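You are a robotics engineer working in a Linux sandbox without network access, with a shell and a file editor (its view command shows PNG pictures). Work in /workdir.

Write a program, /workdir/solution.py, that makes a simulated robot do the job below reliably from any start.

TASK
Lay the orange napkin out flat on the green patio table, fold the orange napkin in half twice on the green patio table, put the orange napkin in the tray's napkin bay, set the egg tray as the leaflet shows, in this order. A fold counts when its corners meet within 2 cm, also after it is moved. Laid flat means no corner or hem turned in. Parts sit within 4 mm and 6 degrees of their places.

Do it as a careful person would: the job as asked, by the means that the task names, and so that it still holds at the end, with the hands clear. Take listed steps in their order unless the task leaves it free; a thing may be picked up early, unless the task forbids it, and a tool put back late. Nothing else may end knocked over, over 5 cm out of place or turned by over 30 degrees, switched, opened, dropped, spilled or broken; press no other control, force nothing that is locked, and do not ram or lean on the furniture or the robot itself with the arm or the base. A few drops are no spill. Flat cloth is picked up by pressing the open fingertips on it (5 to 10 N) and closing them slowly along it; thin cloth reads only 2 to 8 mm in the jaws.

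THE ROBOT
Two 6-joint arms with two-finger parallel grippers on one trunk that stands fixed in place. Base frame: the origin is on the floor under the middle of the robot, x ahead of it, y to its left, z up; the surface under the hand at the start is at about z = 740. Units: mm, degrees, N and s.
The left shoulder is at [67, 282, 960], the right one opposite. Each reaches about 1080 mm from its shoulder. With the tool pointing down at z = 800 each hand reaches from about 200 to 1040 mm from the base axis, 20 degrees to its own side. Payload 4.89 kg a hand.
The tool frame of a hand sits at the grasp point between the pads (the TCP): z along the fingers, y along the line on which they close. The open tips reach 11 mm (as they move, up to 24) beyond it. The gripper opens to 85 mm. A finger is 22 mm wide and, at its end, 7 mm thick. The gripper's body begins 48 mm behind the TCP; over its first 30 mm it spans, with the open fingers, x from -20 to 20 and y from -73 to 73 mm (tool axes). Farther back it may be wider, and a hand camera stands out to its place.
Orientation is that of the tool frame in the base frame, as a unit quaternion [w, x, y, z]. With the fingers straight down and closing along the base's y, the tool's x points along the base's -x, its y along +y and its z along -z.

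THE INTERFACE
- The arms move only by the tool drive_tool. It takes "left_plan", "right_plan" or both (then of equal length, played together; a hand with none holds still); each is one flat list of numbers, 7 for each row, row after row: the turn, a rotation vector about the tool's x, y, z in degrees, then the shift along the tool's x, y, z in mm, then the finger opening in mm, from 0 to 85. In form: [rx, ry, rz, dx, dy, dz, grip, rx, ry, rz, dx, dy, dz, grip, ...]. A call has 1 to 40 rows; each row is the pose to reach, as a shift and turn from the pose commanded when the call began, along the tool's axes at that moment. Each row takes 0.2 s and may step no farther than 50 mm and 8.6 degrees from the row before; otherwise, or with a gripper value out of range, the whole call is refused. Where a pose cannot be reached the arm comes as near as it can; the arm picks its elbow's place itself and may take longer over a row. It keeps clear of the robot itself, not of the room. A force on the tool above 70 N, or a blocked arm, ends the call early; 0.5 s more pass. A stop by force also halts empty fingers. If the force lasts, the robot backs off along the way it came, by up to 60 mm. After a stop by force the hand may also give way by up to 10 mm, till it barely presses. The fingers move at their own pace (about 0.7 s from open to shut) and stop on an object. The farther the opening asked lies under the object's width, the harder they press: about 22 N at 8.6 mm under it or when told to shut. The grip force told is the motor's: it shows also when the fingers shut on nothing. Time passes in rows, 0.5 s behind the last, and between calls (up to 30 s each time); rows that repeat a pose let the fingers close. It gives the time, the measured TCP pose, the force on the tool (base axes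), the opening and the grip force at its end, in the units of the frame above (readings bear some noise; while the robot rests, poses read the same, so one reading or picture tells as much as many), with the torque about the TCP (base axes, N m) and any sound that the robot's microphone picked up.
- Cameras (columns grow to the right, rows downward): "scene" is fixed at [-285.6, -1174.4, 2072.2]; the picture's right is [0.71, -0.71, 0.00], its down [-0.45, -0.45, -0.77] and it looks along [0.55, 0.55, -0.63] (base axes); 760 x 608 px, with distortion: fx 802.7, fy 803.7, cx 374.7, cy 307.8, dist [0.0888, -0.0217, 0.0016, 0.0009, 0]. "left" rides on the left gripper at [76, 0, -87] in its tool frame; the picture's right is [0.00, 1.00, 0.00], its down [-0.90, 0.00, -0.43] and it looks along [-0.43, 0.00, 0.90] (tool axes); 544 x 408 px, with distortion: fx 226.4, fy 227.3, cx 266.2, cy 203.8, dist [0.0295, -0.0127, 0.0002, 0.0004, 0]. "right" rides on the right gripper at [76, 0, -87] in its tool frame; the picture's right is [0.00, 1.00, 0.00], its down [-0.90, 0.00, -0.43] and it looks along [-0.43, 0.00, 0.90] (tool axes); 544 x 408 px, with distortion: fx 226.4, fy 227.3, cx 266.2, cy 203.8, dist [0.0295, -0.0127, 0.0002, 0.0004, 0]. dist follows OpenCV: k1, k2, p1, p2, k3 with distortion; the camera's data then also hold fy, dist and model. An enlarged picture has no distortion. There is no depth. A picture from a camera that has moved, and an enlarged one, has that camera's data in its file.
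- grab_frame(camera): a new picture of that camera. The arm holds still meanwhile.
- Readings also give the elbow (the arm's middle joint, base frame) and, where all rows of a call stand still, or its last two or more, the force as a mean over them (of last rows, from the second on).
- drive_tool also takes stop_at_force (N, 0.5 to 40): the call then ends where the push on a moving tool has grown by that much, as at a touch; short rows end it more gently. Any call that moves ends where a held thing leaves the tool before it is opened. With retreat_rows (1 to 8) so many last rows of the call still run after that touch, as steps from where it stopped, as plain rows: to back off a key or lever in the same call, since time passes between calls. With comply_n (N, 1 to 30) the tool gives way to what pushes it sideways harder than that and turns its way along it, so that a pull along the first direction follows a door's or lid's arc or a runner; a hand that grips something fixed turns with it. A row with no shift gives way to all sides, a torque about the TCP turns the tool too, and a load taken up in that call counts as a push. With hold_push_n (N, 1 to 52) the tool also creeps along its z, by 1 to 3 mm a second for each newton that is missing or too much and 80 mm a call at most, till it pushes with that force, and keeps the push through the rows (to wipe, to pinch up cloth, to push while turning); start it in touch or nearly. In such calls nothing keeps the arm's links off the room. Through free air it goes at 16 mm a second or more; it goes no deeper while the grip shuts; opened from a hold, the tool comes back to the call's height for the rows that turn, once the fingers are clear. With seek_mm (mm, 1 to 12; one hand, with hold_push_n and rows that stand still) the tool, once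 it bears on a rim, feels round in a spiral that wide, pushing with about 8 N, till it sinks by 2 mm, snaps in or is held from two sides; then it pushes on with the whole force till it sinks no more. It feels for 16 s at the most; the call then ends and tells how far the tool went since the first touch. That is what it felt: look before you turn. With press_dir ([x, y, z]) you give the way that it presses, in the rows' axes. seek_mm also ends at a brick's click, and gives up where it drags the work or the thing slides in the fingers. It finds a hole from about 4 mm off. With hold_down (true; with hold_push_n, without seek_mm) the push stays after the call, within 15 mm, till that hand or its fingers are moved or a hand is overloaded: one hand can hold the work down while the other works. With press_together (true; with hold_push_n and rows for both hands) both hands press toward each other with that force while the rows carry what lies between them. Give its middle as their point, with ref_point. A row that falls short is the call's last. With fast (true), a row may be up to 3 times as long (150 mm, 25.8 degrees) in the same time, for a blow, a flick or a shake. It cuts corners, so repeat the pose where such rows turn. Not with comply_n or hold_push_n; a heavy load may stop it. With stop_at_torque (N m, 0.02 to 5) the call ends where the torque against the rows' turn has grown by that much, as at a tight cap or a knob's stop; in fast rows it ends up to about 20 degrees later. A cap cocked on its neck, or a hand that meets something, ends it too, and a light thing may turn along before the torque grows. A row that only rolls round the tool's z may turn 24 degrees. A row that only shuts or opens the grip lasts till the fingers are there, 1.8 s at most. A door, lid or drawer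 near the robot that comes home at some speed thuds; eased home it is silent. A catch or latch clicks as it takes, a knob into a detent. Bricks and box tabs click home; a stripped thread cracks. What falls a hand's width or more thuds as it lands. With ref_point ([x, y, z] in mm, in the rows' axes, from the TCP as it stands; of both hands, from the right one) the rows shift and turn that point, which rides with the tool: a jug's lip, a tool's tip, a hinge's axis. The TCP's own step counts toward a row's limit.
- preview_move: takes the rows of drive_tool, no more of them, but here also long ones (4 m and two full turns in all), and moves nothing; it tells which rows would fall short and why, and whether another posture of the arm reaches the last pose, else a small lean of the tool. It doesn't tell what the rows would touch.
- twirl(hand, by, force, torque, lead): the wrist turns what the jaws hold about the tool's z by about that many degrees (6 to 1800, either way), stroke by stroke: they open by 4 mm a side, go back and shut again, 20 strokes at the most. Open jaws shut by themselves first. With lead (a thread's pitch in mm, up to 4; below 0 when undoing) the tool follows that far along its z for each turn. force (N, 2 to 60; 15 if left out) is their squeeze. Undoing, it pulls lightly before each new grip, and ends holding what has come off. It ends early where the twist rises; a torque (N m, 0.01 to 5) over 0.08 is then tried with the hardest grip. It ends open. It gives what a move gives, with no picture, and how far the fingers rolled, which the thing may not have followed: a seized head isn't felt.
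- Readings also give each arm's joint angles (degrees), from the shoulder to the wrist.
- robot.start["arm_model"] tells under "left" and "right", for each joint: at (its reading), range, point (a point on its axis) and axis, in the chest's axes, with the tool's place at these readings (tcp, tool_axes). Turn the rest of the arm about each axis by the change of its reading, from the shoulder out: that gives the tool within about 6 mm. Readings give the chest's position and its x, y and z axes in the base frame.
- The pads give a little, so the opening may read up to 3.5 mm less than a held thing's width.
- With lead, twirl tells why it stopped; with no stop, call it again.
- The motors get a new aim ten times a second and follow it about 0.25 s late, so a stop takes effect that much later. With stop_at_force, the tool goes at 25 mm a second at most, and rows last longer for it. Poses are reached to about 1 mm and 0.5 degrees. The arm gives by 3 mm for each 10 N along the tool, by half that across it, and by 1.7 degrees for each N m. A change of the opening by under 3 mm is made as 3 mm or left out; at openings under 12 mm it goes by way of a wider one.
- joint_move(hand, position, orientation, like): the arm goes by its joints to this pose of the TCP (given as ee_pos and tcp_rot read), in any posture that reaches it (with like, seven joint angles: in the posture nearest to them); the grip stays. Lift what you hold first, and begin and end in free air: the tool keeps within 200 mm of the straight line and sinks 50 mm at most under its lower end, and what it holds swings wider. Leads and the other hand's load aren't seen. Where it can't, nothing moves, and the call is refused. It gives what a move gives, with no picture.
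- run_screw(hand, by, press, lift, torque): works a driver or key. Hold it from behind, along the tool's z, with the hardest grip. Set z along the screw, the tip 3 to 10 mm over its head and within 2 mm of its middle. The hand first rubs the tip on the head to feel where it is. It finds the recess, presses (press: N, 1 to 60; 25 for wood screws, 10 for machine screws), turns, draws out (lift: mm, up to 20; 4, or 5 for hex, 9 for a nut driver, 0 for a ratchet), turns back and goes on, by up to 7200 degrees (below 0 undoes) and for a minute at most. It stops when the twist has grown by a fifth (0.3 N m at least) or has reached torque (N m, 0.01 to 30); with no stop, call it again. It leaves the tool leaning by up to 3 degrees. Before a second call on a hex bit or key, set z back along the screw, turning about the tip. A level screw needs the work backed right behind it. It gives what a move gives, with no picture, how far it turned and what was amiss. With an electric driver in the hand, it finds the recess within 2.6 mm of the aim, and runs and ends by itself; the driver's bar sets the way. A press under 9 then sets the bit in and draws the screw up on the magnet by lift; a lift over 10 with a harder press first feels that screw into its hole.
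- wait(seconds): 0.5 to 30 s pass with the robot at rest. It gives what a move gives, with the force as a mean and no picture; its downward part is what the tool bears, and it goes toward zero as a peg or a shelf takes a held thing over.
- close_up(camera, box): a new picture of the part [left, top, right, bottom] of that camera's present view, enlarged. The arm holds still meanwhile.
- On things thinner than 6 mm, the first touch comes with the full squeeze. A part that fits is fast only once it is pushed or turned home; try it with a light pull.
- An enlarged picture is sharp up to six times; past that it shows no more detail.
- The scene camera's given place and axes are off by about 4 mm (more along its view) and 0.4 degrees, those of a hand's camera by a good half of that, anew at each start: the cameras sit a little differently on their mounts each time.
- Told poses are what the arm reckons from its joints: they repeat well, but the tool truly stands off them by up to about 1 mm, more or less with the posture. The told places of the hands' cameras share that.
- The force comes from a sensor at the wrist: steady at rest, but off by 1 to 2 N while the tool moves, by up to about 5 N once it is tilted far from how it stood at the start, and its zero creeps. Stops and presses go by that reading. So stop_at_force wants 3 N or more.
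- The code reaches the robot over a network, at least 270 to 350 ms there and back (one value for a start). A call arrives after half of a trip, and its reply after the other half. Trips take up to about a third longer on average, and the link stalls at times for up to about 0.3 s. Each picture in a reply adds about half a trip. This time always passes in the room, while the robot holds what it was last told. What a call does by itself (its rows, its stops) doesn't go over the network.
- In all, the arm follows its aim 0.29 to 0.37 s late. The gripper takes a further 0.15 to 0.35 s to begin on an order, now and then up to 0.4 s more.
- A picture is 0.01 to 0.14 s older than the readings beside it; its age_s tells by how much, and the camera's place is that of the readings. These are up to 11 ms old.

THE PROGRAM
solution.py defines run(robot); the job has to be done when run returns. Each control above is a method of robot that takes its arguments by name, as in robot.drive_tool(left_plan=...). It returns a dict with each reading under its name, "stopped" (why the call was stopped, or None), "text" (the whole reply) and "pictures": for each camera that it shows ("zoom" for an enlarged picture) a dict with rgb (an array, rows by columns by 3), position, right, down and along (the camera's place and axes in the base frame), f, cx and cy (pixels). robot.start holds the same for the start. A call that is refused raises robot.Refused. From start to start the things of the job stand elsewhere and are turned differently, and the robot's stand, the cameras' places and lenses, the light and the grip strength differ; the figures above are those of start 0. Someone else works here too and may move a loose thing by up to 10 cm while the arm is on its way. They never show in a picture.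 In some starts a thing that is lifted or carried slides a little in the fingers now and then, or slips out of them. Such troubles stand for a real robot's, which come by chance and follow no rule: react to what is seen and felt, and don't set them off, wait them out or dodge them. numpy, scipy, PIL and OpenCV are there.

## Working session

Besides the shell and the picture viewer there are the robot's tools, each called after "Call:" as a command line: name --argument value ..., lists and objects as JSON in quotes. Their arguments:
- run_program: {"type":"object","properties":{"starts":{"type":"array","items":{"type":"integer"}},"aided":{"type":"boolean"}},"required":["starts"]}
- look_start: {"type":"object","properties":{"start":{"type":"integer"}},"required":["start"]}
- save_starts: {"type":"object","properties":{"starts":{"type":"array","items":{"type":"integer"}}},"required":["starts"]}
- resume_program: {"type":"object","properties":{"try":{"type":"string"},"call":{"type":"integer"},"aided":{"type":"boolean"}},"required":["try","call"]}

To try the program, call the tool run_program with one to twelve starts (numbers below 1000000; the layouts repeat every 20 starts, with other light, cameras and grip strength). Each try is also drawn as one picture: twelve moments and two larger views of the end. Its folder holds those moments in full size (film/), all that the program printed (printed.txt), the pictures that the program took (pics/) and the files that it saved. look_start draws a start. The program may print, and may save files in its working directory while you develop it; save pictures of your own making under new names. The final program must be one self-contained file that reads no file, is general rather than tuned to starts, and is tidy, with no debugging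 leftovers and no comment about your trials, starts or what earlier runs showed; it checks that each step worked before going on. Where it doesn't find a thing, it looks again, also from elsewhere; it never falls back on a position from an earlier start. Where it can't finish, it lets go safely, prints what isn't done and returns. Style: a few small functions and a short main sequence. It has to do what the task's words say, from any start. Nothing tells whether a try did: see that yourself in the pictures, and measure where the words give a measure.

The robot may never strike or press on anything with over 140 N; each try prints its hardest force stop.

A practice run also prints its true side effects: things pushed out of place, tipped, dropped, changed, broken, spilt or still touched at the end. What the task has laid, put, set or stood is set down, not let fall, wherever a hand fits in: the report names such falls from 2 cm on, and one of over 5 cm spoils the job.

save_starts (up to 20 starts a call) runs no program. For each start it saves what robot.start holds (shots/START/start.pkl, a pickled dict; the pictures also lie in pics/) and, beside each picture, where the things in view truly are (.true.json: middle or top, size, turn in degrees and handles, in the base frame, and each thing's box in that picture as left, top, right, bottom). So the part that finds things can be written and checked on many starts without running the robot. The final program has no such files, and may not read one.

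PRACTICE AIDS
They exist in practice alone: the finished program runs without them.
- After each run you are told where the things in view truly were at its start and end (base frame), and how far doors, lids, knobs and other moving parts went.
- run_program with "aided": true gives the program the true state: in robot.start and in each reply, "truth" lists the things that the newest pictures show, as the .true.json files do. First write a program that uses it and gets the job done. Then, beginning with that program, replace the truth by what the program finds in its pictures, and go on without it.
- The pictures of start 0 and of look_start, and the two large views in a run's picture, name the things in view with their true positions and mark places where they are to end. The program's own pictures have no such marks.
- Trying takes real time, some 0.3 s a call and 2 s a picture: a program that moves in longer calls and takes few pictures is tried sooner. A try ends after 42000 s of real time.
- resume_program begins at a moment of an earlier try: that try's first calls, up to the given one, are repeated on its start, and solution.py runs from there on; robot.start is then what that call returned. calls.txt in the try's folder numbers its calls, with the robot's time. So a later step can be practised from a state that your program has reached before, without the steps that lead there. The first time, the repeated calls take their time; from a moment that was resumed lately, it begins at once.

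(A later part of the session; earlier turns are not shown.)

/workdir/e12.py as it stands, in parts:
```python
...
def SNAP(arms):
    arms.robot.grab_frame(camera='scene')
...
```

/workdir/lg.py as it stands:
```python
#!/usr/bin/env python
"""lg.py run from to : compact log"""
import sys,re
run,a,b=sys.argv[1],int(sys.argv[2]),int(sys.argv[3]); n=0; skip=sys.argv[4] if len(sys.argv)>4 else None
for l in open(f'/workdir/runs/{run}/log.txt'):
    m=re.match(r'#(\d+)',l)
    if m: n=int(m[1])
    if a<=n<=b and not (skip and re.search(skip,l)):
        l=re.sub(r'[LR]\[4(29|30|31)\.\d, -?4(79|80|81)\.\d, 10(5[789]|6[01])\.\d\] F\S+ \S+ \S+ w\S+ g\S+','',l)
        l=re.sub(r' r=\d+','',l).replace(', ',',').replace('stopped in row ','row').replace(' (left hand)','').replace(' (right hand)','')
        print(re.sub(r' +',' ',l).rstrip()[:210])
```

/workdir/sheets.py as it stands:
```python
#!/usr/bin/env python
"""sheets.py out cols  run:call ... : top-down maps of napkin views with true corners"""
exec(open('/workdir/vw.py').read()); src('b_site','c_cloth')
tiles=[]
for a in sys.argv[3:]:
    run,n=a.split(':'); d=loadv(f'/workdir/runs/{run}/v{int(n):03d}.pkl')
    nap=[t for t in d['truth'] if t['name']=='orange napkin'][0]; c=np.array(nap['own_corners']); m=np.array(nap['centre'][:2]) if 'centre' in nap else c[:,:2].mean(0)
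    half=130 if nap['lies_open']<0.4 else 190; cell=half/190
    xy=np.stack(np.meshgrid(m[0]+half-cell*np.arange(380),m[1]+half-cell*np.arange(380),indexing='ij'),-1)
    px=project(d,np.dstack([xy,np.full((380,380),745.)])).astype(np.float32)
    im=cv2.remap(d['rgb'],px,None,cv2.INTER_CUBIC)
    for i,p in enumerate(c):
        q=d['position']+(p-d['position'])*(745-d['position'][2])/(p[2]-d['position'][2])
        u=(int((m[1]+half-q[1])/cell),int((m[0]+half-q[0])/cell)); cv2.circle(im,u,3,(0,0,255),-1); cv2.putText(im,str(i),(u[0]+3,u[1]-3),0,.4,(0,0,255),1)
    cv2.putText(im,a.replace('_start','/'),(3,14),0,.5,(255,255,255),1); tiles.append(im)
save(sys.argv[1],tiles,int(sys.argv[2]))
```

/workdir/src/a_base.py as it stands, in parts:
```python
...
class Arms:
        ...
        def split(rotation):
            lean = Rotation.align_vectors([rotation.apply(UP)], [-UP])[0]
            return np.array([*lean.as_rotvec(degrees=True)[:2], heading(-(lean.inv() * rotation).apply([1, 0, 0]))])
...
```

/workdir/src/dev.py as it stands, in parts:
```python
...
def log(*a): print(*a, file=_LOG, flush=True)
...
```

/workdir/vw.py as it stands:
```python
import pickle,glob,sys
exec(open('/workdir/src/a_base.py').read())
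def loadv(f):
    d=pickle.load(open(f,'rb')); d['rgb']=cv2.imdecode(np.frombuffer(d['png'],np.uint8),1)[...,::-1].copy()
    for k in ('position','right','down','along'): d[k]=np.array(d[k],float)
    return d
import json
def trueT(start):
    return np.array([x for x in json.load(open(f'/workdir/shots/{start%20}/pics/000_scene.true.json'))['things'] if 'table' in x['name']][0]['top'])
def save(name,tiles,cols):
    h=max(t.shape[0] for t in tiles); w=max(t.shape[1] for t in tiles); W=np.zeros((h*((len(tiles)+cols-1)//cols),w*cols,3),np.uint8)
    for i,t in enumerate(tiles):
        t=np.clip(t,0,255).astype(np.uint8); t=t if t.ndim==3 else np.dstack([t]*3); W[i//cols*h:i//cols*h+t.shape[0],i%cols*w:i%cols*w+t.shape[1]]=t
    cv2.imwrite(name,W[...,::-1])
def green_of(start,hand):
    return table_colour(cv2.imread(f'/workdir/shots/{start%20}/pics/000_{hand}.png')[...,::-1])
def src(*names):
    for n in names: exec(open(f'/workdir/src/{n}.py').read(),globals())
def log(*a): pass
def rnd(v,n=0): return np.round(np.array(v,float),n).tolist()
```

```bash
cd /workdir && cat xlib.py xlib2.py | cut -c1-220; ./lg.py 014_start19 0 200 "let_go|release|see_napkin t=" | cut -c1-150 | head -70
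```

```text
ROUNDS=4
NAPKIN=315.0
class Site:
    def __init__(s,T): s.T=T; s.front=T[0]-355; s.lane=T[1]+10
    def on_tray(s,xy,m): return (np.abs(xy-(s.T[:2]+[-142,338]))<np.array([173+m,112+m])).all(-1)
_no=napkin_outline
def napkin_outline(v,s):
    o=_no(v,s)
    if o is not None: log('area',round(cv2.contourArea(o.astype(np.float32))/NAPKIN**2,3),[(*rnd(c.point),round(c.angle)) for c in corners_of(o) if c.angle<130], 'rect', rnd(rectangle(o)))
    return o
def rub(arms, grips, first, last, bite, push=7):
    def over(hand, width, z):
        point, normal, yaw = grips[hand]
        return at(point - (bite - width / 2) * normal, z), tool(yaw), width
    floor = TABLE_Z + tip_length(first)
    arms.move({h: over(h, first, floor + 100) for h in grips}, {h: over(h, first, floor + 9) for h in grips})
    for hand in grips:
        arms.go(hand, *over(hand, first, floor - 6), step=4, stop_at_force=3.5)
    widths = [*np.linspace(first, last, 9)[1:], last]
    arms.play({h: [over(h, w, arms.position(h)[2]) for w in widths] for h in grips}, hold_push_n=push)
def lift(arms,hands): arms.move({h:(arms.position(h)+90*UP,None,None) for h in hands})
def by_tip(tip, rotation, grip=None): return tip - tip_length(0)*rotation.apply(UP), rotation, grip
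def fold(arms, grips, length, lean, b=20, low=9):
    if not pinch(arms, grips): log('pinch failed'); return
    stops=[]
    r=length/2-b
    start={h:arms.position(h)[:2] for h in grips}
    for a in np.linspace(0,180,13)[1:]:
        s={}
        for h,(p,n,yaw) in grips.items():
            mid=p-length/2*n
            xy=mid+r*math.cos(math.radians(a))*n
            tri=r*(1-abs(math.cos(math.radians(a)))); ell=r*math.sin(math.radians(a))
            z=TABLE_Z+low+0.45*tri+0.45*ell
            s[h]=by_tip(at(xy,z),tool(yaw,lean*min(1,max(0,(a-45)/105)),heading(n)))
        stops.append(s)
    arms.move(*stops,step=18,rest=1)
    release(arms,{h:(g[1],g[2]) for h,g in grips.items()})
def release(arms,hs,w=12):
    arms.move({h:(None,None,w) for h in hs})
    arms.move({h:(arms.position(h)+at(-22*hs[h][0],14),None,None) for h in hs},{h:(arms.position(h)+at(-35*hs[h][0],100),tool(hs[h][1]),None) for h in hs},step=15)
def side_look(arms,hand,pt):
    arms.move({hand:(at(pt+[-130,110*SIDE[hand]],860),tool(-40*SIDE[hand],25,-40*SIDE[hand]),OPEN),OTHER[hand]:park_pose(OTHER[hand])})
    arms.picture(hand)
def far_grips(o,inset):
    box=rectangle(o); far=sorted(box,key=lambda p:-p[0])[:2]; l,r=sorted(far,key=lambda p:-p[1]); along=unit(l-r); n=-across(along)
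    L=float(np.ptp(box@n))
    return {h:(c-SIDE[h]*inset*along,n,closing_yaw(n,-90*SIDE[h])) for h,c in ((LEFT,l),(RIGHT,r))},L


def tipshot(arms,hand):
    r=arms.rotation(hand); p=arms.position(hand)
    arms.picture(hand,np.array([p+r.apply([0,y,z]) for y in (-45,45) for z in (-25,70)]))
def pinch2(arms,hand,point,n,yaw,opening=36,bite=26,t=0,push=7,lean0=None,steps=8):
    def pose(w,dz):
        th=math.degrees(math.asin(t/(max(w,8)+7))) if lean0 is None else lean0
        rot=tool(yaw,th,heading(-n)); s,c=math.sin(math.radians(th)),math.cos(math.radians(th))
        low=(w/2+7)*s
        return at(point-bite*n+w/2*c*n,TABLE_Z+dz+low)-tip_length(w)*rot.apply(UP),rot,w
    arms.move({hand:pose(opening,90)},{hand:pose(opening,9)})
    arms.go(hand,*pose(opening,-6),step=4,stop_at_force=3.5)
    dz=arms.position(hand)[2]-pose(opening,0)[0][2]
    rows=[pose(w,dz) for w in [*np.linspace(opening,0,steps+1)[1:],0]]
    arms.play({hand:rows},hold_push_n=push)
    log('PINCH2',dict(opening=opening,bite=bite,t=t,push=push,lean0=lean0),'dz',round(dz,1),'w',arms.width(hand))
def test(arms,hand,point,n,yaw,**k):
    pinch2(arms,hand,point,n,yaw,**k); tipshot(arms,hand)
    p=arms.position(hand); arms.go(hand,p+at(-10*n,45),step=15); tipshot(arms,hand)
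    arms.go(hand,p+UP,step=15); arms.go(hand,grip=k.get('opening',36)); arms.go(hand,p+40*UP,step=15); tipshot(arms,hand); arms.go(hand,p+100*UP)
ROUNDS=4
class Site:
    def __init__(s,T): s.T=T; s.front=T[0]-355; s.lane=T[1]+10
    def on_tray(s,xy,m): return (np.abs(xy-(s.T[:2]+[-142,338]))<np.array([173+m,112+m])).all(-1)
_no=napkin_outline
def napkin_outline(v,s):
    o=_no(v,s)
    if o is not None: log('area',round(cv2.contourArea(o.astype(np.float32))/NAPKIN**2,3),[(*rnd(c.point),round(c.angle)) for c in corners_of(o) if c.angle<130], 'rect', rnd(rectangle(o)))
    return o
def side_look(arms,hand,pt):
    arms.move({hand:(at(pt+[-130,110*SIDE[hand]],860),tool(-40*SIDE[hand],25,-40*SIDE[hand]),OPEN),OTHER[hand]:park_pose(OTHER[hand])})
    arms.picture(hand)
def tipshot(arms,hand):
    r=arms.rotation(hand); p=arms.position(hand)
    arms.picture(hand,np.array([p+r.apply([0,y,z]) for y in (-45,45) for z in (-25,70)]))
def lift(arms,hands): arms.move({h:(arms.position(h)+90*UP,None,None) for h in hands})
#1 __init__ grab_frame [[401,-137,744],[394,-138,741],[399,178,741],[398,167,745]] 0.51 754.0
#2 __init__ grab_frame [[401,-137,744],[394,-138,741],[399,178,741],[398,167,745]] 0.51 754.0
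#3 __init__ grab_frame [[401,-137,744],[394,-138,741],[399,178,741],[398,167,745]] 0.51 754.0
#4 sweep t=156.6 L[401.0,18.4,773.8] F[-0.2,-0.1,0.7] w35.6 M[0.01,-0.04]
#5 sweep t=158.6 L[403.9,20.1,764.7] F[-0.4,-0.1,1.4] w35.6 M[0.03,-0.04] STOP row5: touch
#6 sweep t=160.5 L[403.6,20.1,764.3] F[0.2,-0.8,7.6] w36.0 M[0.05,-0.15]
SWEEP 8 0 t_meas 0.12 inner z 1.09 [0.05,-0.15,-0.02] [0.2,-0.8,7.6] 36.0
#7 sweep t=162.3 L[404.6,19.8,763.6] F[0.3,-1.3,7.6] w36.7 M[0.03,-0.23]
SWEEP 8 0.8 t_meas 0.91 inner z 0.72 [0.03,-0.23,-0.02] [0.3,-1.3,7.6] 36.7
#8 sweep t=164.2 L[402.5,19.9,763.6] F[0.3,-0.7,8.1] w36.4 M[0.02,-0.24]
SWEEP 8 1.4 t_meas 1.22 inner z 0.85 [0.02,-0.24,-0.01] [0.3,-0.7,8.1] 36.4
#9 sweep t=166.0 L[402.7,19.8,763.6] F[-1.7,-0.4,8.7] w36.4 M[0.1,0.13]
SWEEP 8 2.0 t_meas 1.7 inner z 1.06 [0.1,0.13,-0.02] [-1.7,-0.4,8.7] 36.4
#10 sweep t=167.8 L[402.3,20.0,764.1] F[-1.8,-0.1,8.2] w36.4 M[0.1,0.14]
SWEEP 8 2.6 t_meas 2.67 inner z 2.0 [0.1,0.14,-0.01] [-1.8,-0.1,8.2] 36.4
#11 sweep t=169.6 L[402.4,19.8,764.6] F[-2.2,-0.5,8.7] w36.4 M[-0.02,0.16]
SWEEP 8 3.4 t_meas 3.04 inner z 2.66 [-0.02,0.16,0.02] [-2.2,-0.5,8.7] 36.4
#12 sweep t=171.6 L[402.5,19.9,764.5] F[-3.0,-0.1,16.7] w36.7 M[0.11,0.36]
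SWEEP 18 3.4 t_meas 3.16 inner z 2.62 [0.11,0.36,-0.02] [-3.0,-0.1,16.7] 36.7
#13 sweep t=173.4 L[402.7,20.0,764.2] F[-3.2,-1.5,18.2] w37.3 M[0.12,0.42]
SWEEP 18 2.6 t_meas 2.68 inner z 2.1 [0.12,0.42,0.02] [-3.2,-1.5,18.2] 37.3
#14 sweep t=175.2 L[402.4,20.1,763.8] F[-3.2,-1.0,17.0] w37.3 M[0.0,0.37]
SWEEP 18 2.0 t_meas 2.13 inner z 1.45 [0.0,0.37,0.0] [-3.2,-1.0,17.0] 37.3
#15 sweep t=177.0 L[403.4,20.1,763.8] F[-2.4,-0.9,18.7] w36.7 M[-0.06,0.28]
SWEEP 18 1.4 t_meas 1.46 inner z 1.16 [-0.06,0.28,-0.02] [-2.4,-0.9,18.7] 36.7
#16 sweep t=178.9 L[404.2,20.2,763.4] F[-2.1,-1.7,18.3] w37.3 M[0.11,-0.01]
SWEEP 18 0.8 t_meas 1.22 inner z 0.65 [0.11,-0.01,0.02] [-2.1,-1.7,18.3] 37.3
#17 sweep t=180.7 L[406.2,20.1,763.2] F[1.9,2.0,18.6] w38.3 M[0.02,-0.36]
SWEEP 18 0 t_meas 0.61 inner z 0.19 [0.02,-0.36,0.03] [1.9,2.0,18.6] 38.3
#18 lift t=182.1 L[404.9,20.9,845.2] F[-0.4,-0.5,-0.2] w35.6 M[0.05,-0.08]
#19 pinch2 t=184.1 L[405.5,149.7,773.9] F[-0.2,-0.6,0.4] w38.9 M[0.06,-0.04]
#20 pinch2 t=186.0 L[406.8,149.6,764.0] F[-0.8,-0.5,1.7] w38.9 M[0.06,-0.12] STOP row5: touch
#21 pinch2 t=188.9 L[423.7,149.8,765.4] F[-1.1,-1.2,3.9] w3.6 M[0.06,-0.13]
PINCH2 {'opening': 38,'bite': 28,'t': 1.4,'push': 8,'lean0': None} dz 0.2 w 3.6
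#22 tipshot close_up [[400,-134,744],[393,-135,741],[425,172,746],[425,167,746]] 0.48 759.0
#23 test t=191.4 L[433.7,150.6,807.7] F[-0.2,-0.4,-0.1] w3.2 M[0.04,-0.07]
#24 tipshot close_up [[396,-124,744],[389,-125,741],[435,173,789],[435,168,788]] 0.46 800.0
#25 test t=193.6 L[423.7,149.0,766.4] F[0.1,-0.5,1.5] w3.2 M[0.09,-0.02]
#26 test t=195.4 L[423.6,149.0,766.4] F[0.0,-0.6,0.8] w38.3 M[0.06,-0.01]
#27 test t=197.1 L[424.0,150.0,805.1] F[-0.1,-0.9,-0.3] w38.3 M[0.11,-0.04]
#28 tipshot close_up [[396,-125,744],[389,-125,741],[410,178,745],[409,171,746]] 0.49 757.0
#29 test t=199.1 L[423.3,150.4,865.3] F[-0.4,-0.1,-0.4] w38.3 M[0.0,-0.08]
#30 pinch2 t=201.7 L[401.6,-115.4,773.6] F[-0.4,-0.3,0.9] w38.3 M[0.03,-0.08]
#31 pinch2 t=203.6 L[402.8,-115.1,763.9] F[0.2,-0.4,1.9] w38.3 M[0.04,-0.04] STOP row4: touch
#32 pinch2 t=206.5 L[418.1,-116.1,765.0] F[-6.6,-0.9,16.1] w6.5 M[0.15,-0.08]
PINCH2 {'opening': 38,'bite': 28,'t': 1.7,'push': 18,'lean0': None} dz -0.1 w 6.5
#33 tipshot close_up [[418,-126,745],[418,-126,740],[410,179,745],[409,172,746]] 0.48 757.0
#34 test t=209.1 L[429.2,-115.4,802.7] F[-0.7,0.0,-0.7] w4.3 M[0.0,-0.12]
#35 tipshot close_up [[430,-125,783],[431,-125,777],[410,181,745],[408,172,746]] 0.47 793.0
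#36 test t=211.2 L[418.1,-115.9,766.9] F[0.0,-0.1,1.8] w4.3 M[0.02,-0.02]
#37 test t=213.2 L[418.0,-116.0,766.3] F[0.0,-0.4,0.3] w37.6 M[0.05,-0.01]
#38 test t=214.9 L[418.2,-115.8,805.2] F[-0.4,-0.6,0.2] w37.6 M[0.07,-0.07]
#39 tipshot close_up [[405,-130,743],[406,-129,741],[410,181,745],[408,172,746]] 0.5 754.0
#40 test t=217.0 L[418.1,-115.9,864.9] F[-0.4,-0.1,-0.3] w37.6 M[0.0,-0.06]
#41 pinch2 t=219.2 L[403.3,19.5,771.8] F[0.0,-0.3,0.3] w40.3 M[0.02,-0.02]
#42 pinch2 t=221.0 L[403.7,19.7,763.2] F[-0.2,-0.4,1.3] w40.9 M[0.07,-0.07] STOP row4: touch
#43 pinch2 t=223.8 L[422.3,18.6,765.3] F[-5.4,-0.2,17.5] w5.9 M[0.06,-0.14]
PINCH2 {'opening': 40,'bite': 30,'t': 1.2,'push': 18,'lean0': None} dz -0.3 w 5.9
#44 tipshot close_up [[397,-125,742],[397,-125,741],[392,163,741],[393,156,744]] 0.47 764.0
#45 test t=226.3 L[432.2,20.2,803.4] F[0.1,-0.6,-0.2] w2.0 M[0.05,-0.01]
#46 tipshot close_up [[394,-112,742],[393,-110,741],[386,148,741],[390,142,742]] 0.44 800.0
#47 test t=228.6 L[422.9,18.4,767.3] F[0.1,-1.6,5.1] w2.0 M[0.13,-0.08]
#48 test t=230.8 L[423.0,18.3,767.0] F[-0.6,-0.6,0.6] w40.0 M[0.08,-0.09]
#49 test t=232.4 L[421.4,18.9,804.1] F[-0.2,-0.3,-0.4] w40.0 M[0.05,-0.06]
#50 tipshot close_up [[397,-118,742],[397,-118,741],[389,155,742],[391,151,746]] 0.46 763.0
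#51 test t=234.6 L[422.6,18.2,865.6] F[0.1,-0.5,-1.2] w40.0 M[0.07,-0.02]
```

```bash
cd /workdir && cat > fl.py <<'EOF'
#!/usr/bin/env python
import sys,re
for run in sys.argv[1:]:
    print('==',run); out=''; prev=None; L=open(f'/workdir/runs/{run}/log.txt').read().split('\n')
    for i,l in enumerate(L):
        m=re.match(r'#(\d+) (\S+)',l)
        if m: n=m[1]
        if l.startswith('   sheet'): out+=f"\n{n}: S{l.split()[4]} "
        elif l.startswith(('   tail','   neigh')): out+=l.strip().replace(', ',',').replace('neighbour','nb')+' '
        elif m and ' t=' in l:
            w=''.join(f"{h}{x}" for h,x in re.findall(r'([LR])\[[^F]*F\S+ \S+ \S+ w(\S+)',l) if float(x)<12)
            nxt=re.match(r'#(\d+) (\S+)',L[i+1])
            if m[2] in('pinch','lay_tail','lay_across','turn_over','smooth_corners','carry_to_bay') and (not nxt or nxt[2]!=m[2]): out+=f"{m[2][:8]}({w}) "
            if 'STOP' in l and 'touch' not in l: out+='<'+l.split('STOP')[1].strip()[:46]+'> '
            if 'out of reach' in l: out+='<reach> '
    print(out.strip())
EOF
chmod +x fl.py; ./fl.py 017_start{1,7,9,3} | cut -c1-330
```

```text
== 017_start1
54: S0.281 pinch(L2.0) lay_tail(L2.0) tail [502,-9] 101 [97,30] 282 
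68: S0.238 pinch(L3.5) lay_tail(L2.3) tail [479,88] 147 [57,58] 188 lay_tail(L2.9) tail [499,83] 105 [127,33] 191 
87: S0.262 pinch(L2.0) lay_tail(L1.7) tail [489,-10] 120 [192,18] 284 lay_tail(L2.0) tail [514,-33] 111 [120,65] 309 
106: S0.233 pinch(L0.3) 
114: S0.234 pinch(L0.9) lay_tail(L0.0) 
125: S0.237 pinch(L0.0) 
133: S0.235 pinch(L0.0) 
141: S0.233 pinch(L0.0) 
149: S0.231 pinch(L2.3) lay_tail(L2.3) tail [471,1] 127 [55,95] 273 lay_tail(L2.3) tail [526,-2] 89 [66,27] 279 
168: S0.216 pinch(L2.3) lay_tail(L2.3) tail [500,41] 90 [142,81] 233 
182: S0.23 pinch(L2.3) lay_tail(L2.3) tail [472,-11] 96 [167,123] 285 
196: S0.261 pinch(L2.3) lay_tail(L2.3) tail [470,-51] 108 [127,19] 325 <stopped in row 6 (right hand): the held thing > <stopped in row 5 (left hand): the held thing l>
== 017_start7
53: S0.226 pinch(L5.8) lay_tail(L1.9) tail [546,127] 117 [116,34] 345 pinch(R1.6) lay_acro(L1.9R1.6) <stopped in row 5 (right hand): the force on th> nb [500,65] 92 [52,253] 293 pinch(R1.9) lay_acro(L1.9R1.9) 
84: S0.855 pinch(L2.6R1.9) lay_acro(L2.6R1.9) 
98: S0.995 smooth_c(L0.0R0.0) 
103: S1.0 pinch(L4.8R8.0) turn_ove(L0.0R1.6) <stopped in row 4 (left hand): the held thing l> 
117: S0.32 
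119: S0.32 pinch(L1.9) lay_tail(L1.6) tail [556,96] 135 [27,21] 375 lay_tail(L1.9) tail [542,113] 127 [30,118] 359 
138: S0.267 pinch(L0.0) 
146: S0.271 pinch(L0.3) 
154: S0.275 pinch(L0.0) 
162: S0.279 pinch(L1.6) lay_tail(L0.0) 
173: S0.212 pinch(L1.6) lay_tail(L1.6) tail [504,230] 159 [24,27] 246 lay_tail(L1.6) tail [578,200] 112 [24,40] 273 
192: S0.254 pinch(L1.6) lay_tail(L1.6) tail [490,98] 97 [65,90] 377 pinch(R1.9) lay_acro(L1.6R1.9) nb [600,-81] 145 [96,21] 369 pinch(R2.6) lay_acro(L1.6R2.6) 
223: S0.581 pinch(L1.9) lay_tail(L1.9) tail [510,97] 81 [101,122] 377 pinch(R2.9) lay_acro(L1.9R1.9) nb [482,75] 92 [284,268] 298 pinch(R8.3) lay_acro(L1.9R1.6)
== 017_start9
54: S0.234 pinch(L4.0) lay_tail(L2.3) tail [646,140] 101 [102,31] 286 
68: S0.181 pinch(L1.7) lay_tail(L1.7) tail [564,177] 102 [40,88] 246 
82: S0.264 pinch(L1.7) lay_tail(L1.7) tail [573,121] 94 [84,36] 300 
96: S0.263 pinch(L8.0) lay_tail(L8.0) tail [637,158] 91 [50,160] 267 
110: S0.202 pinch(L2.3) lay_tail(L2.1) tail [550,51] 88 [75,18] 374 pinch(R2.1) lay_acro(L2.1R2.1) nb [542,34] 81 [270,195] 282 pinch(R2.1) lay_acro(L2.3R2.1) 
141: S0.886 smooth_c(L0.0R0.0) 
146: S0.896 pinch(L2.3R2.7) lay_acro(L2.1R2.3) 
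160: S0.971 smooth_c(L0.0R0.0) 
165: S0.986 pinch(L2.1R1.7) turn_ove(L2.1R1.7) 
179: S0.497 pinch(L8.8) pinch(R5.2) turn_ove(L2.3R1.7) 
197: S0.269 pinch(L5.7) carry_to(L2.7) carry_to(L2.3) 
211: S0.225
== 017_start3
45: S0.25 pinch(L2.3) lay_tail(L2.3) tail [533,19] 93 [20,61] 354 pinch(R2.3) lay_acro(L2.3R2.3) nb [482,36] 90 [245,308] 265 pinch(R2.1) lay_acro(L2.3R2.1) 
76: S0.713 pinch(L1.6) lay_tail(L1.6) tail [518,-9] 128 [118,49] 381 lay_tail(L1.6) tail [548,-27] 144 [33,18] 401 
95: S0.235 pinch(L2.1) lay_tail(L2.1) tail [547,33] 90 [67,78] 340 pinch(R2.3) lay_acro(L2.1R2.3) nb [475,-22] 93 [212,292] 304 pinch(R2.8) lay_acro(L2.1R2.1) 
126: S0.83 pinch(L2.1R2.1) lay_acro(L2.1R2.1) 
140: S0.963 smooth_c(L0.0R0.0) 
145: S0.979 pinch(L1.6R1.6) turn_ove(L1.6R1.6) 
159: S0.503 pinch(L8.5) pinch(R5.3) turn_ove(L8.5R2.8) 
177: S0.272 pinch(L3.2) carry_to(L2.8) carry_to(L2.8) 
191: S0.227
```

```bash
cd /workdir && sed -i "s/half=130 if nap\['lies_open'\]<0.4 else 190/half=int(__import__('os').environ.get('H',0)) or (130 if nap['lies_open']<0.4 else 190)/" sheets.py && grep -E "see_napkin close_up" runs/017_start1/log.txt | cut -c1-110 | head -24; H=170 ./sheets.py v/a.png 4 $(grep -E "see_napkin close_up" runs/017_start1/log.txt | head -16 | sed 's/#\([0-9]*\).*/017_start1:\1/')
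```

```text
#54 see_napkin close_up [[658, -47, 741], [610, -135, 741], [802, -84, 741], [722, 0, 741]] 0.28 796.0
#63 see_napkin close_up [[536, -7, 741], [486, 278, 808], [516, 131, 741], [508, -12, 744]] 0.32 868.0
#68 see_napkin close_up [[530, -122, 740], [575, -64, 776], [517, -90, 755], [466, -73, 743]] 0.24 799.0
#77 see_napkin close_up [[465, 99, 745], [546, 108, 741], [533, 208, 760], [467, 188, 771]] 0.25 872.0
#82 see_napkin close_up [[504, 90, 741], [498, 80, 741], [537, 177, 767], [451, 187, 779]] 0.21 879.0
#87 see_napkin close_up [[517, -91, 744], [515, -142, 741], [596, -106, 745], [534, -90, 752]] 0.25 799.0
#96 see_napkin close_up [[366, 246, 740], [483, 204, 797], [523, 4, 745], [494, -16, 757]] 0.46 868.0
#101 see_napkin close_up [[507, 203, 751], [502, 214, 792], [497, 47, 741], [515, -12, 741]] 0.36 876.0
#106 see_napkin close_up [[573, -36, 743], [562, -87, 750], [487, -72, 741], [519, -135, 746]] 0.24 800.0
#114 see_napkin close_up [[571, -33, 744], [559, -86, 749], [486, -71, 741], [519, -136, 747]] 0.24 798.0
#125 see_napkin close_up [[571, -33, 744], [561, -85, 748], [486, -70, 741], [519, -136, 747]] 0.24 799.0
#133 see_napkin close_up [[566, -28, 744], [557, -82, 749], [486, -70, 741], [518, -136, 746]] 0.23 797.0
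#141 see_napkin close_up [[561, -25, 744], [553, -79, 750], [486, -71, 741], [517, -135, 746]] 0.23 796.0
#149 see_napkin close_up [[556, -22, 745], [552, -77, 750], [485, -71, 741], [517, -135, 747]] 0.23 796.0
#158 see_napkin close_up [[521, 47, 742], [521, 201, 746], [516, 271, 770], [465, 29, 750]] 0.33 869.0
#163 see_napkin close_up [[527, -8, 753], [442, 152, 782], [492, 169, 828], [513, 79, 746]] 0.26 876.0
#168 see_napkin close_up [[520, -139, 753], [525, -127, 760], [596, -83, 741], [505, -57, 751]] 0.21 794.0
#177 see_napkin close_up [[439, 219, 751], [499, 38, 741], [529, 139, 746], [506, 245, 781]] 0.31 874.0
#182 see_napkin close_up [[527, -53, 741], [513, -137, 740], [548, -93, 764], [611, -98, 759]] 0.23 799.0
#191 see_napkin close_up [[432, 218, 813], [448, 227, 781], [474, -16, 747], [478, 23, 745]] 0.36 866.0
#196 see_napkin close_up [[558, -155, 746], [567, -141, 756], [465, -114, 741], [475, -75, 745]] 0.26 783.0
#205 see_napkin close_up [[512, 178, 766], [472, -53, 741], [495, 57, 741], [510, 248, 782]] 0.42 864.0
```

View /workdir/v/a.png

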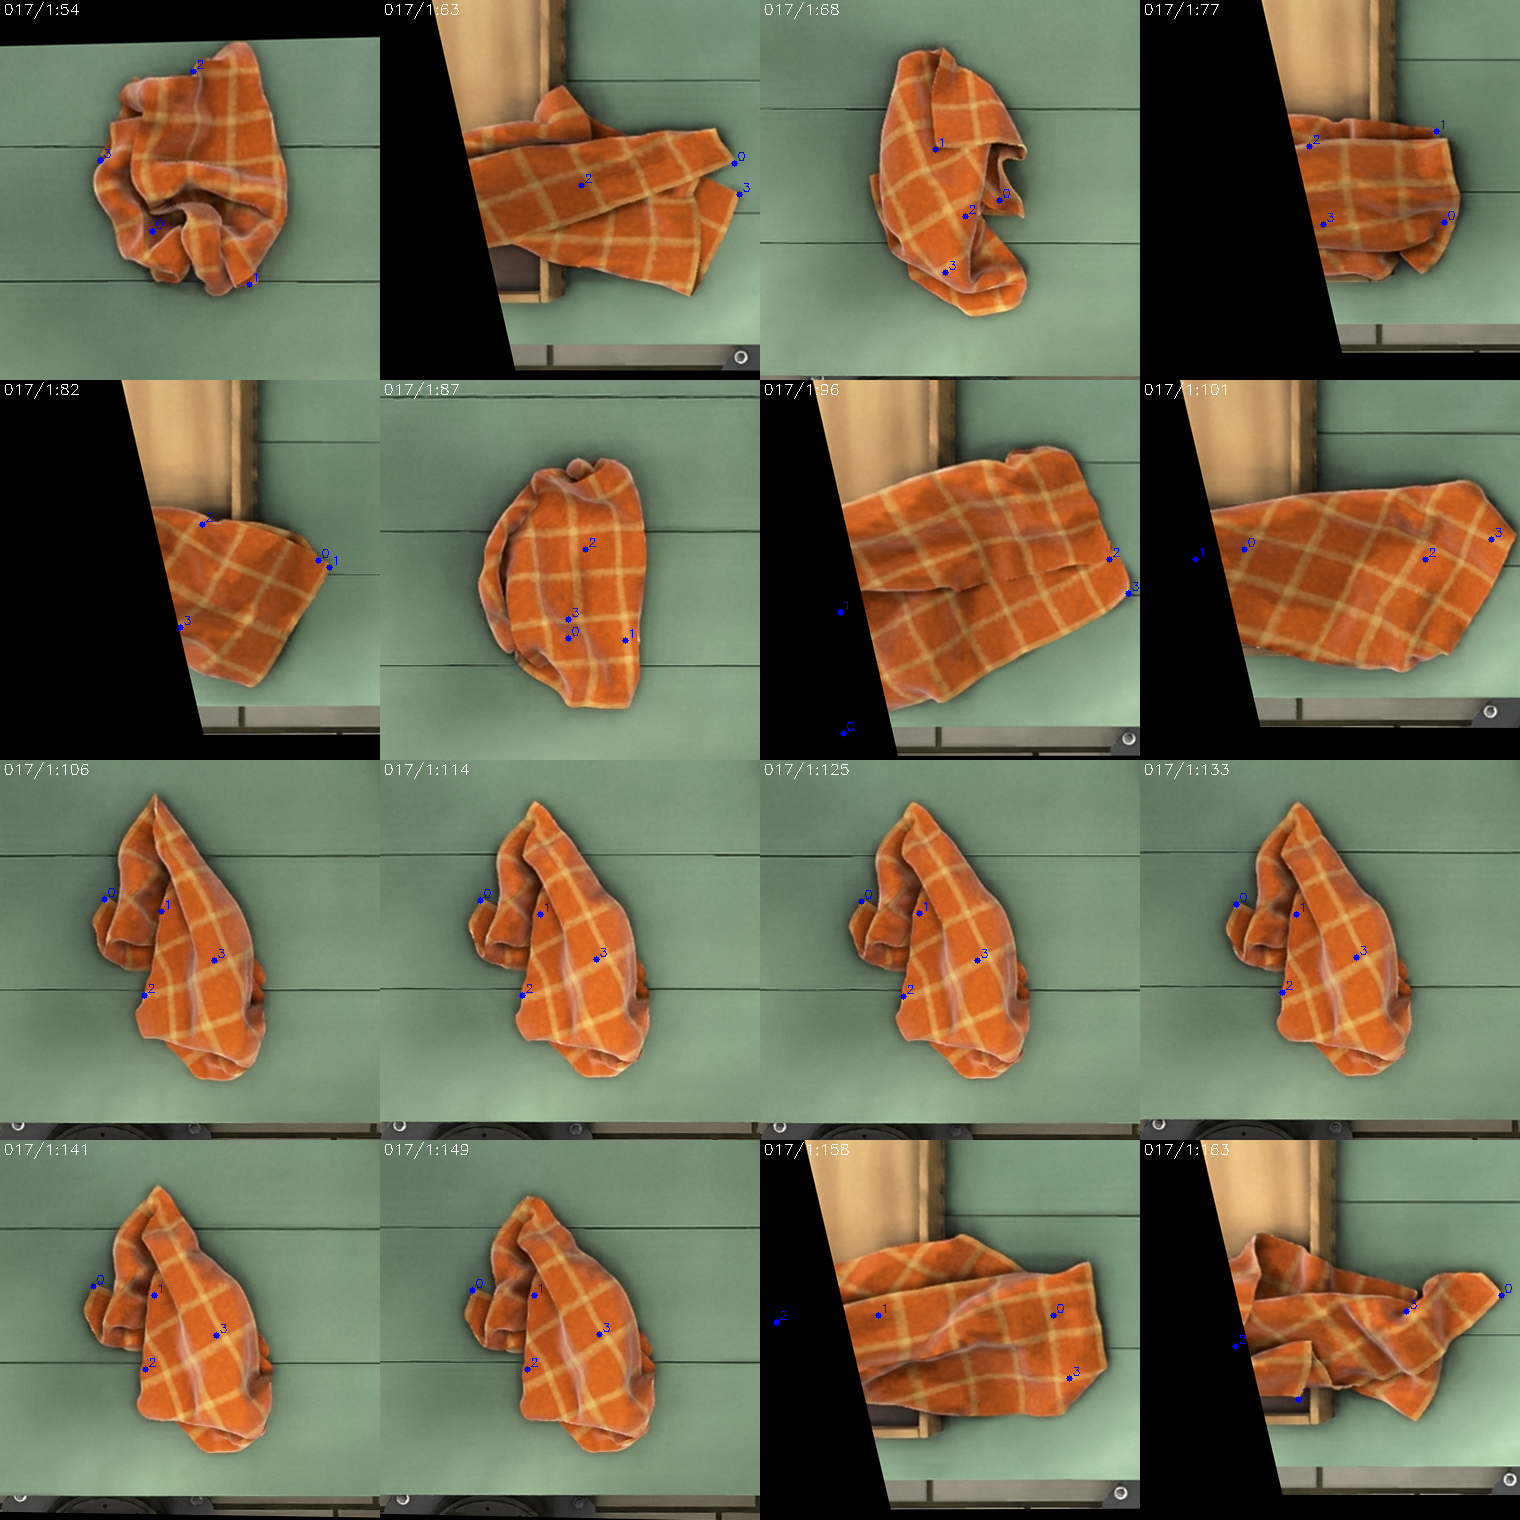

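```bash
cd /workdir && H=125 ./sheets.py v/a.png 4 017_start{3:191,11:184,9:211,14:159,17:167,5:126,15:264,6:250,8:122,4:181,15:250,6:150}
```

```text
(no output)
```

View /workdir/v/a.png

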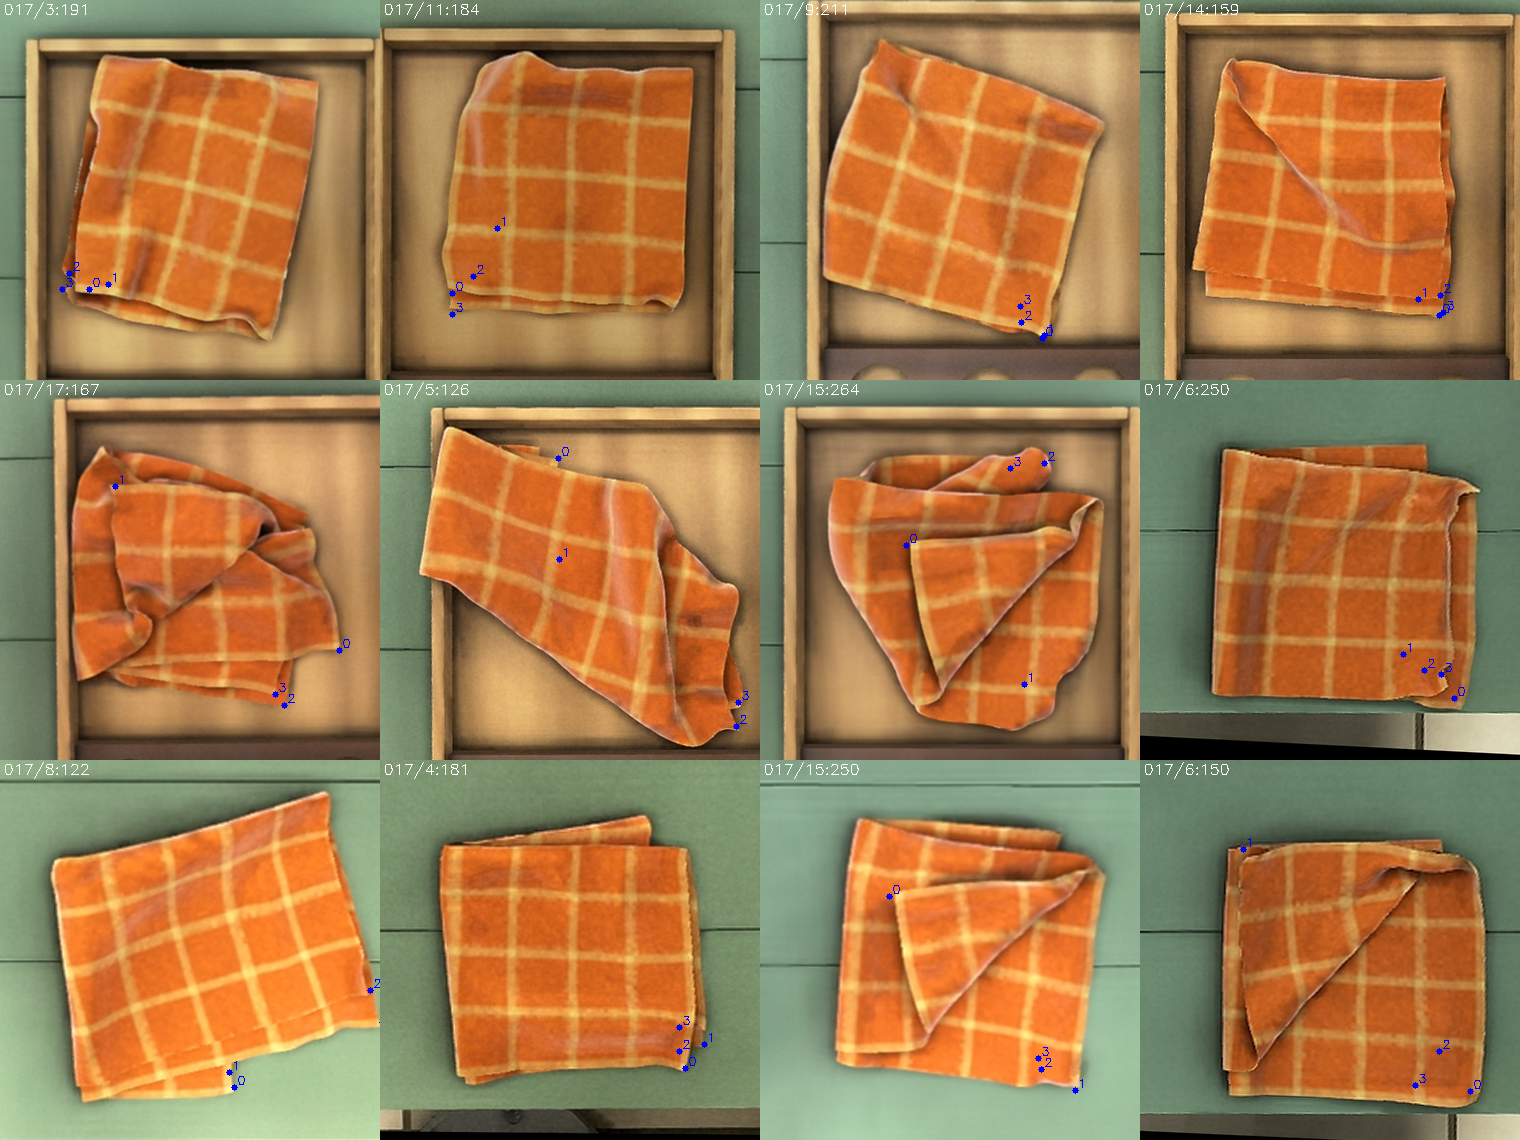

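```bash
cd /workdir && cat > dec.py <<'EOF'
#!/usr/bin/env python
import sys,re,ast,numpy as np
R=[]
for run in sys.argv[1:]:
    L=open(f'/workdir/runs/{run}/log.txt').read().split('\n')
    for i,l in enumerate(L):
        if ' SNAP ' not in l or 'turn_over' not in L[i-1]: continue
        C=lambda l:np.array(ast.literal_eval(re.search(r'(\[\[.*\]\])',l)[1]),float)
        j=max(k for k in range(i) if L[k].startswith('   sheet')); k=min([k for k in range(i,len(L)) if L[k].startswith('   sheet')]+[10**9])
        if k>1e8 or float(L[j].split()[4])<0.8: continue
        seen,t0,t1,t2=C(L[j]),C(L[j-1]),C(l),C(L[k-1])
        idx=[int(np.linalg.norm(t0[:,:2]-s,axis=1).argmin()) for s in seen]
        hp={h:np.array(ast.literal_eval(re.search(h+r'(\[.*?\])',L[i-1])[1])) for h in 'LR'}
        for side,h,near,far in((-1,'R',0,2),(1,'L',1,3)):
            a,b=idx[near],idx[far]; f=lambda v:np.array([v[0],-side*v[1]])
            row=[*f(t0[a,:2]-seen[near]),t0[a,2]-740,*f(t0[b,:2]-seen[far]),t0[b,2]-740,*f(t1[b,:2]-seen[near]),t1[b,2]-740,*f(t2[b,:2]-seen[near]),t2[b,2]-740,*f(t2[a,:2]-t0[a,:2]),*f(t2[b,:2]-t2[a,:2])]
            R.append(row); print(run[9:].rjust(3),h,*[f'{v:4.0f}'+(' |' if n in(2,5,8,11,13) else '') for n,v in enumerate(row)])
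print('      near true-seen | far true-seen  | held - seen near | freed - seen near | static moved | result   (x, inward, z)')
for f in(np.mean,np.std): print('     ',*[f'{v:4.0f}'+(' |' if n in(2,5,8,11,13) else '') for n,v in enumerate(f(R,0))])
EOF
chmod +x dec.py; ./dec.py 017_start{3,11,6,5,8,4,15,9,14,17}; H=190 ./sheets.py v/a.png 4 $(for s in 6 5 8 4 9 14 17 11; do n=$(grep -B14 -m1 "turn_over" runs/017_start$s/log.txt | grep "see_napkin close" | tail -1 | sed 's/#\([0-9]*\).*/\1/'); echo 017_start$s:$n; done)
```

```text
  3 R    0    4    1 |   -3    4   11 |    6    4   16 |   -1    6    1 |    7    1 |   -8    1
  3 L   10   -1   13 |   -4   -0   14 |    7    2   16 |    1    1    6 |   -6   -1 |   -3    3
 11 R    3    3    7 |   -5    4   12 |    4    5   17 |   -1    5    1 |    2    0 |   -6    2
 11 L    1    3    6 |   -6    5    4 |    9   10   13 |    1    8    8 |    0    2 |    0    3
  6 R    2    4    1 |   -2   12    4 |    3   23   18 |  -11   16    1 |    9   -8 |  -22   20
  6 L    9    4    5 |   -9    2   14 |    9    1   10 |    4    4    2 |    2    9 |   -7   -9
  6 R    3    9    8 |  -13   16   12 |   10   20    6 |    3   22    2 |   -9    2 |    9   11
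  6 L    6   -1    1 |   -1    5    1 |   17    8   10 |    2    3    9 |    3   -2 |   -7    6
  5 R    2    3    3 |   -6    3   10 |    5    0   16 |   -6    4    1 |    6    2 |  -14   -1
  5 L    1   -0    1 |  -13   12    7 |    3   19   19 |   -8   14    3 |   -2   -1 |   -7   15
  8 R    5    1    6 |    0    0   12 |    9   -1    8 |    2   -1    1 |    6    2 |   -9   -4
  8 L    0   -1    1 |   -5    7   12 |   -2   14   26 |  -13   12    1 |    0   -0 |  -13   13
  8 R    3    5   10 |   -9    0    8 |    2   -2   19 |   -5    5    5 |  -15   -3 |    7    3
  8 L    4    3    8 |    0    2   11 |    9    1   12 |   -2    1    2 |   12    1 |  -18   -3
  4 R    3    1    1 |   -1   -2    9 |    8    6   12 |    4    5    1 |   17    4 |  -16    0
  4 L    5    3    1 |   -1    3   12 |    5    2   18 |  -10    1    8 |  -22   -1 |    7   -1
 15 R   -2    2    1 |   -5    0   10 |    7    0   12 |    2    1    1 |    5    1 |   -1   -2
 15 L   -1   -1    1 |   -6    1   11 |    5   -1   14 |    1   -0    1 |    3   -1 |   -1    2
 15 R    4   11   16 |   -6    5   13 |    4    2   15 |    0    2    8 |    2   -7 |   -6   -2
 15 L    2    1    1 |   -3    1    1 |   10    3    9 |   -1    2   13 |   -3    1 |    0   -0
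  9 R    0    0    1 |   -8    3   11 |    5    3   15 |   -5    6    1 |    9    8 |  -14   -2
  9 L    0    5    2 |   -7    4    1 |   11    9    8 |    8   13   14 |    4   -8 |    4   16
 14 R    5    6    1 |   -3    0   14 |   16    1    9 |    6    4    4 |    5    4 |   -4   -6
 14 L    4    3    1 |   -5    4   13 |    5    4   15 |   -5    8   10 |   11   -4 |  -20    9
 17 R   -1    5    1 |   -6    4   10 |    2   12   20 |   -6   10    1 |    2   -4 |   -7    9
 17 L    2   -0    1 |   -2   10   10 |    4   13   19 |    0    6    1 |    7    5 |   -9    1
      near true-seen | far true-seen  | held - seen near | freed - seen near | static moved | result   (x, inward, z)
         3    3    4 |   -5    4   10 |    7    6   14 |   -2    6    4 |    2    0 |   -6    3
         3    3    4 |    3    4    4 |    4    7    5 |    5    5    4 |    8    4 |    8    7
```

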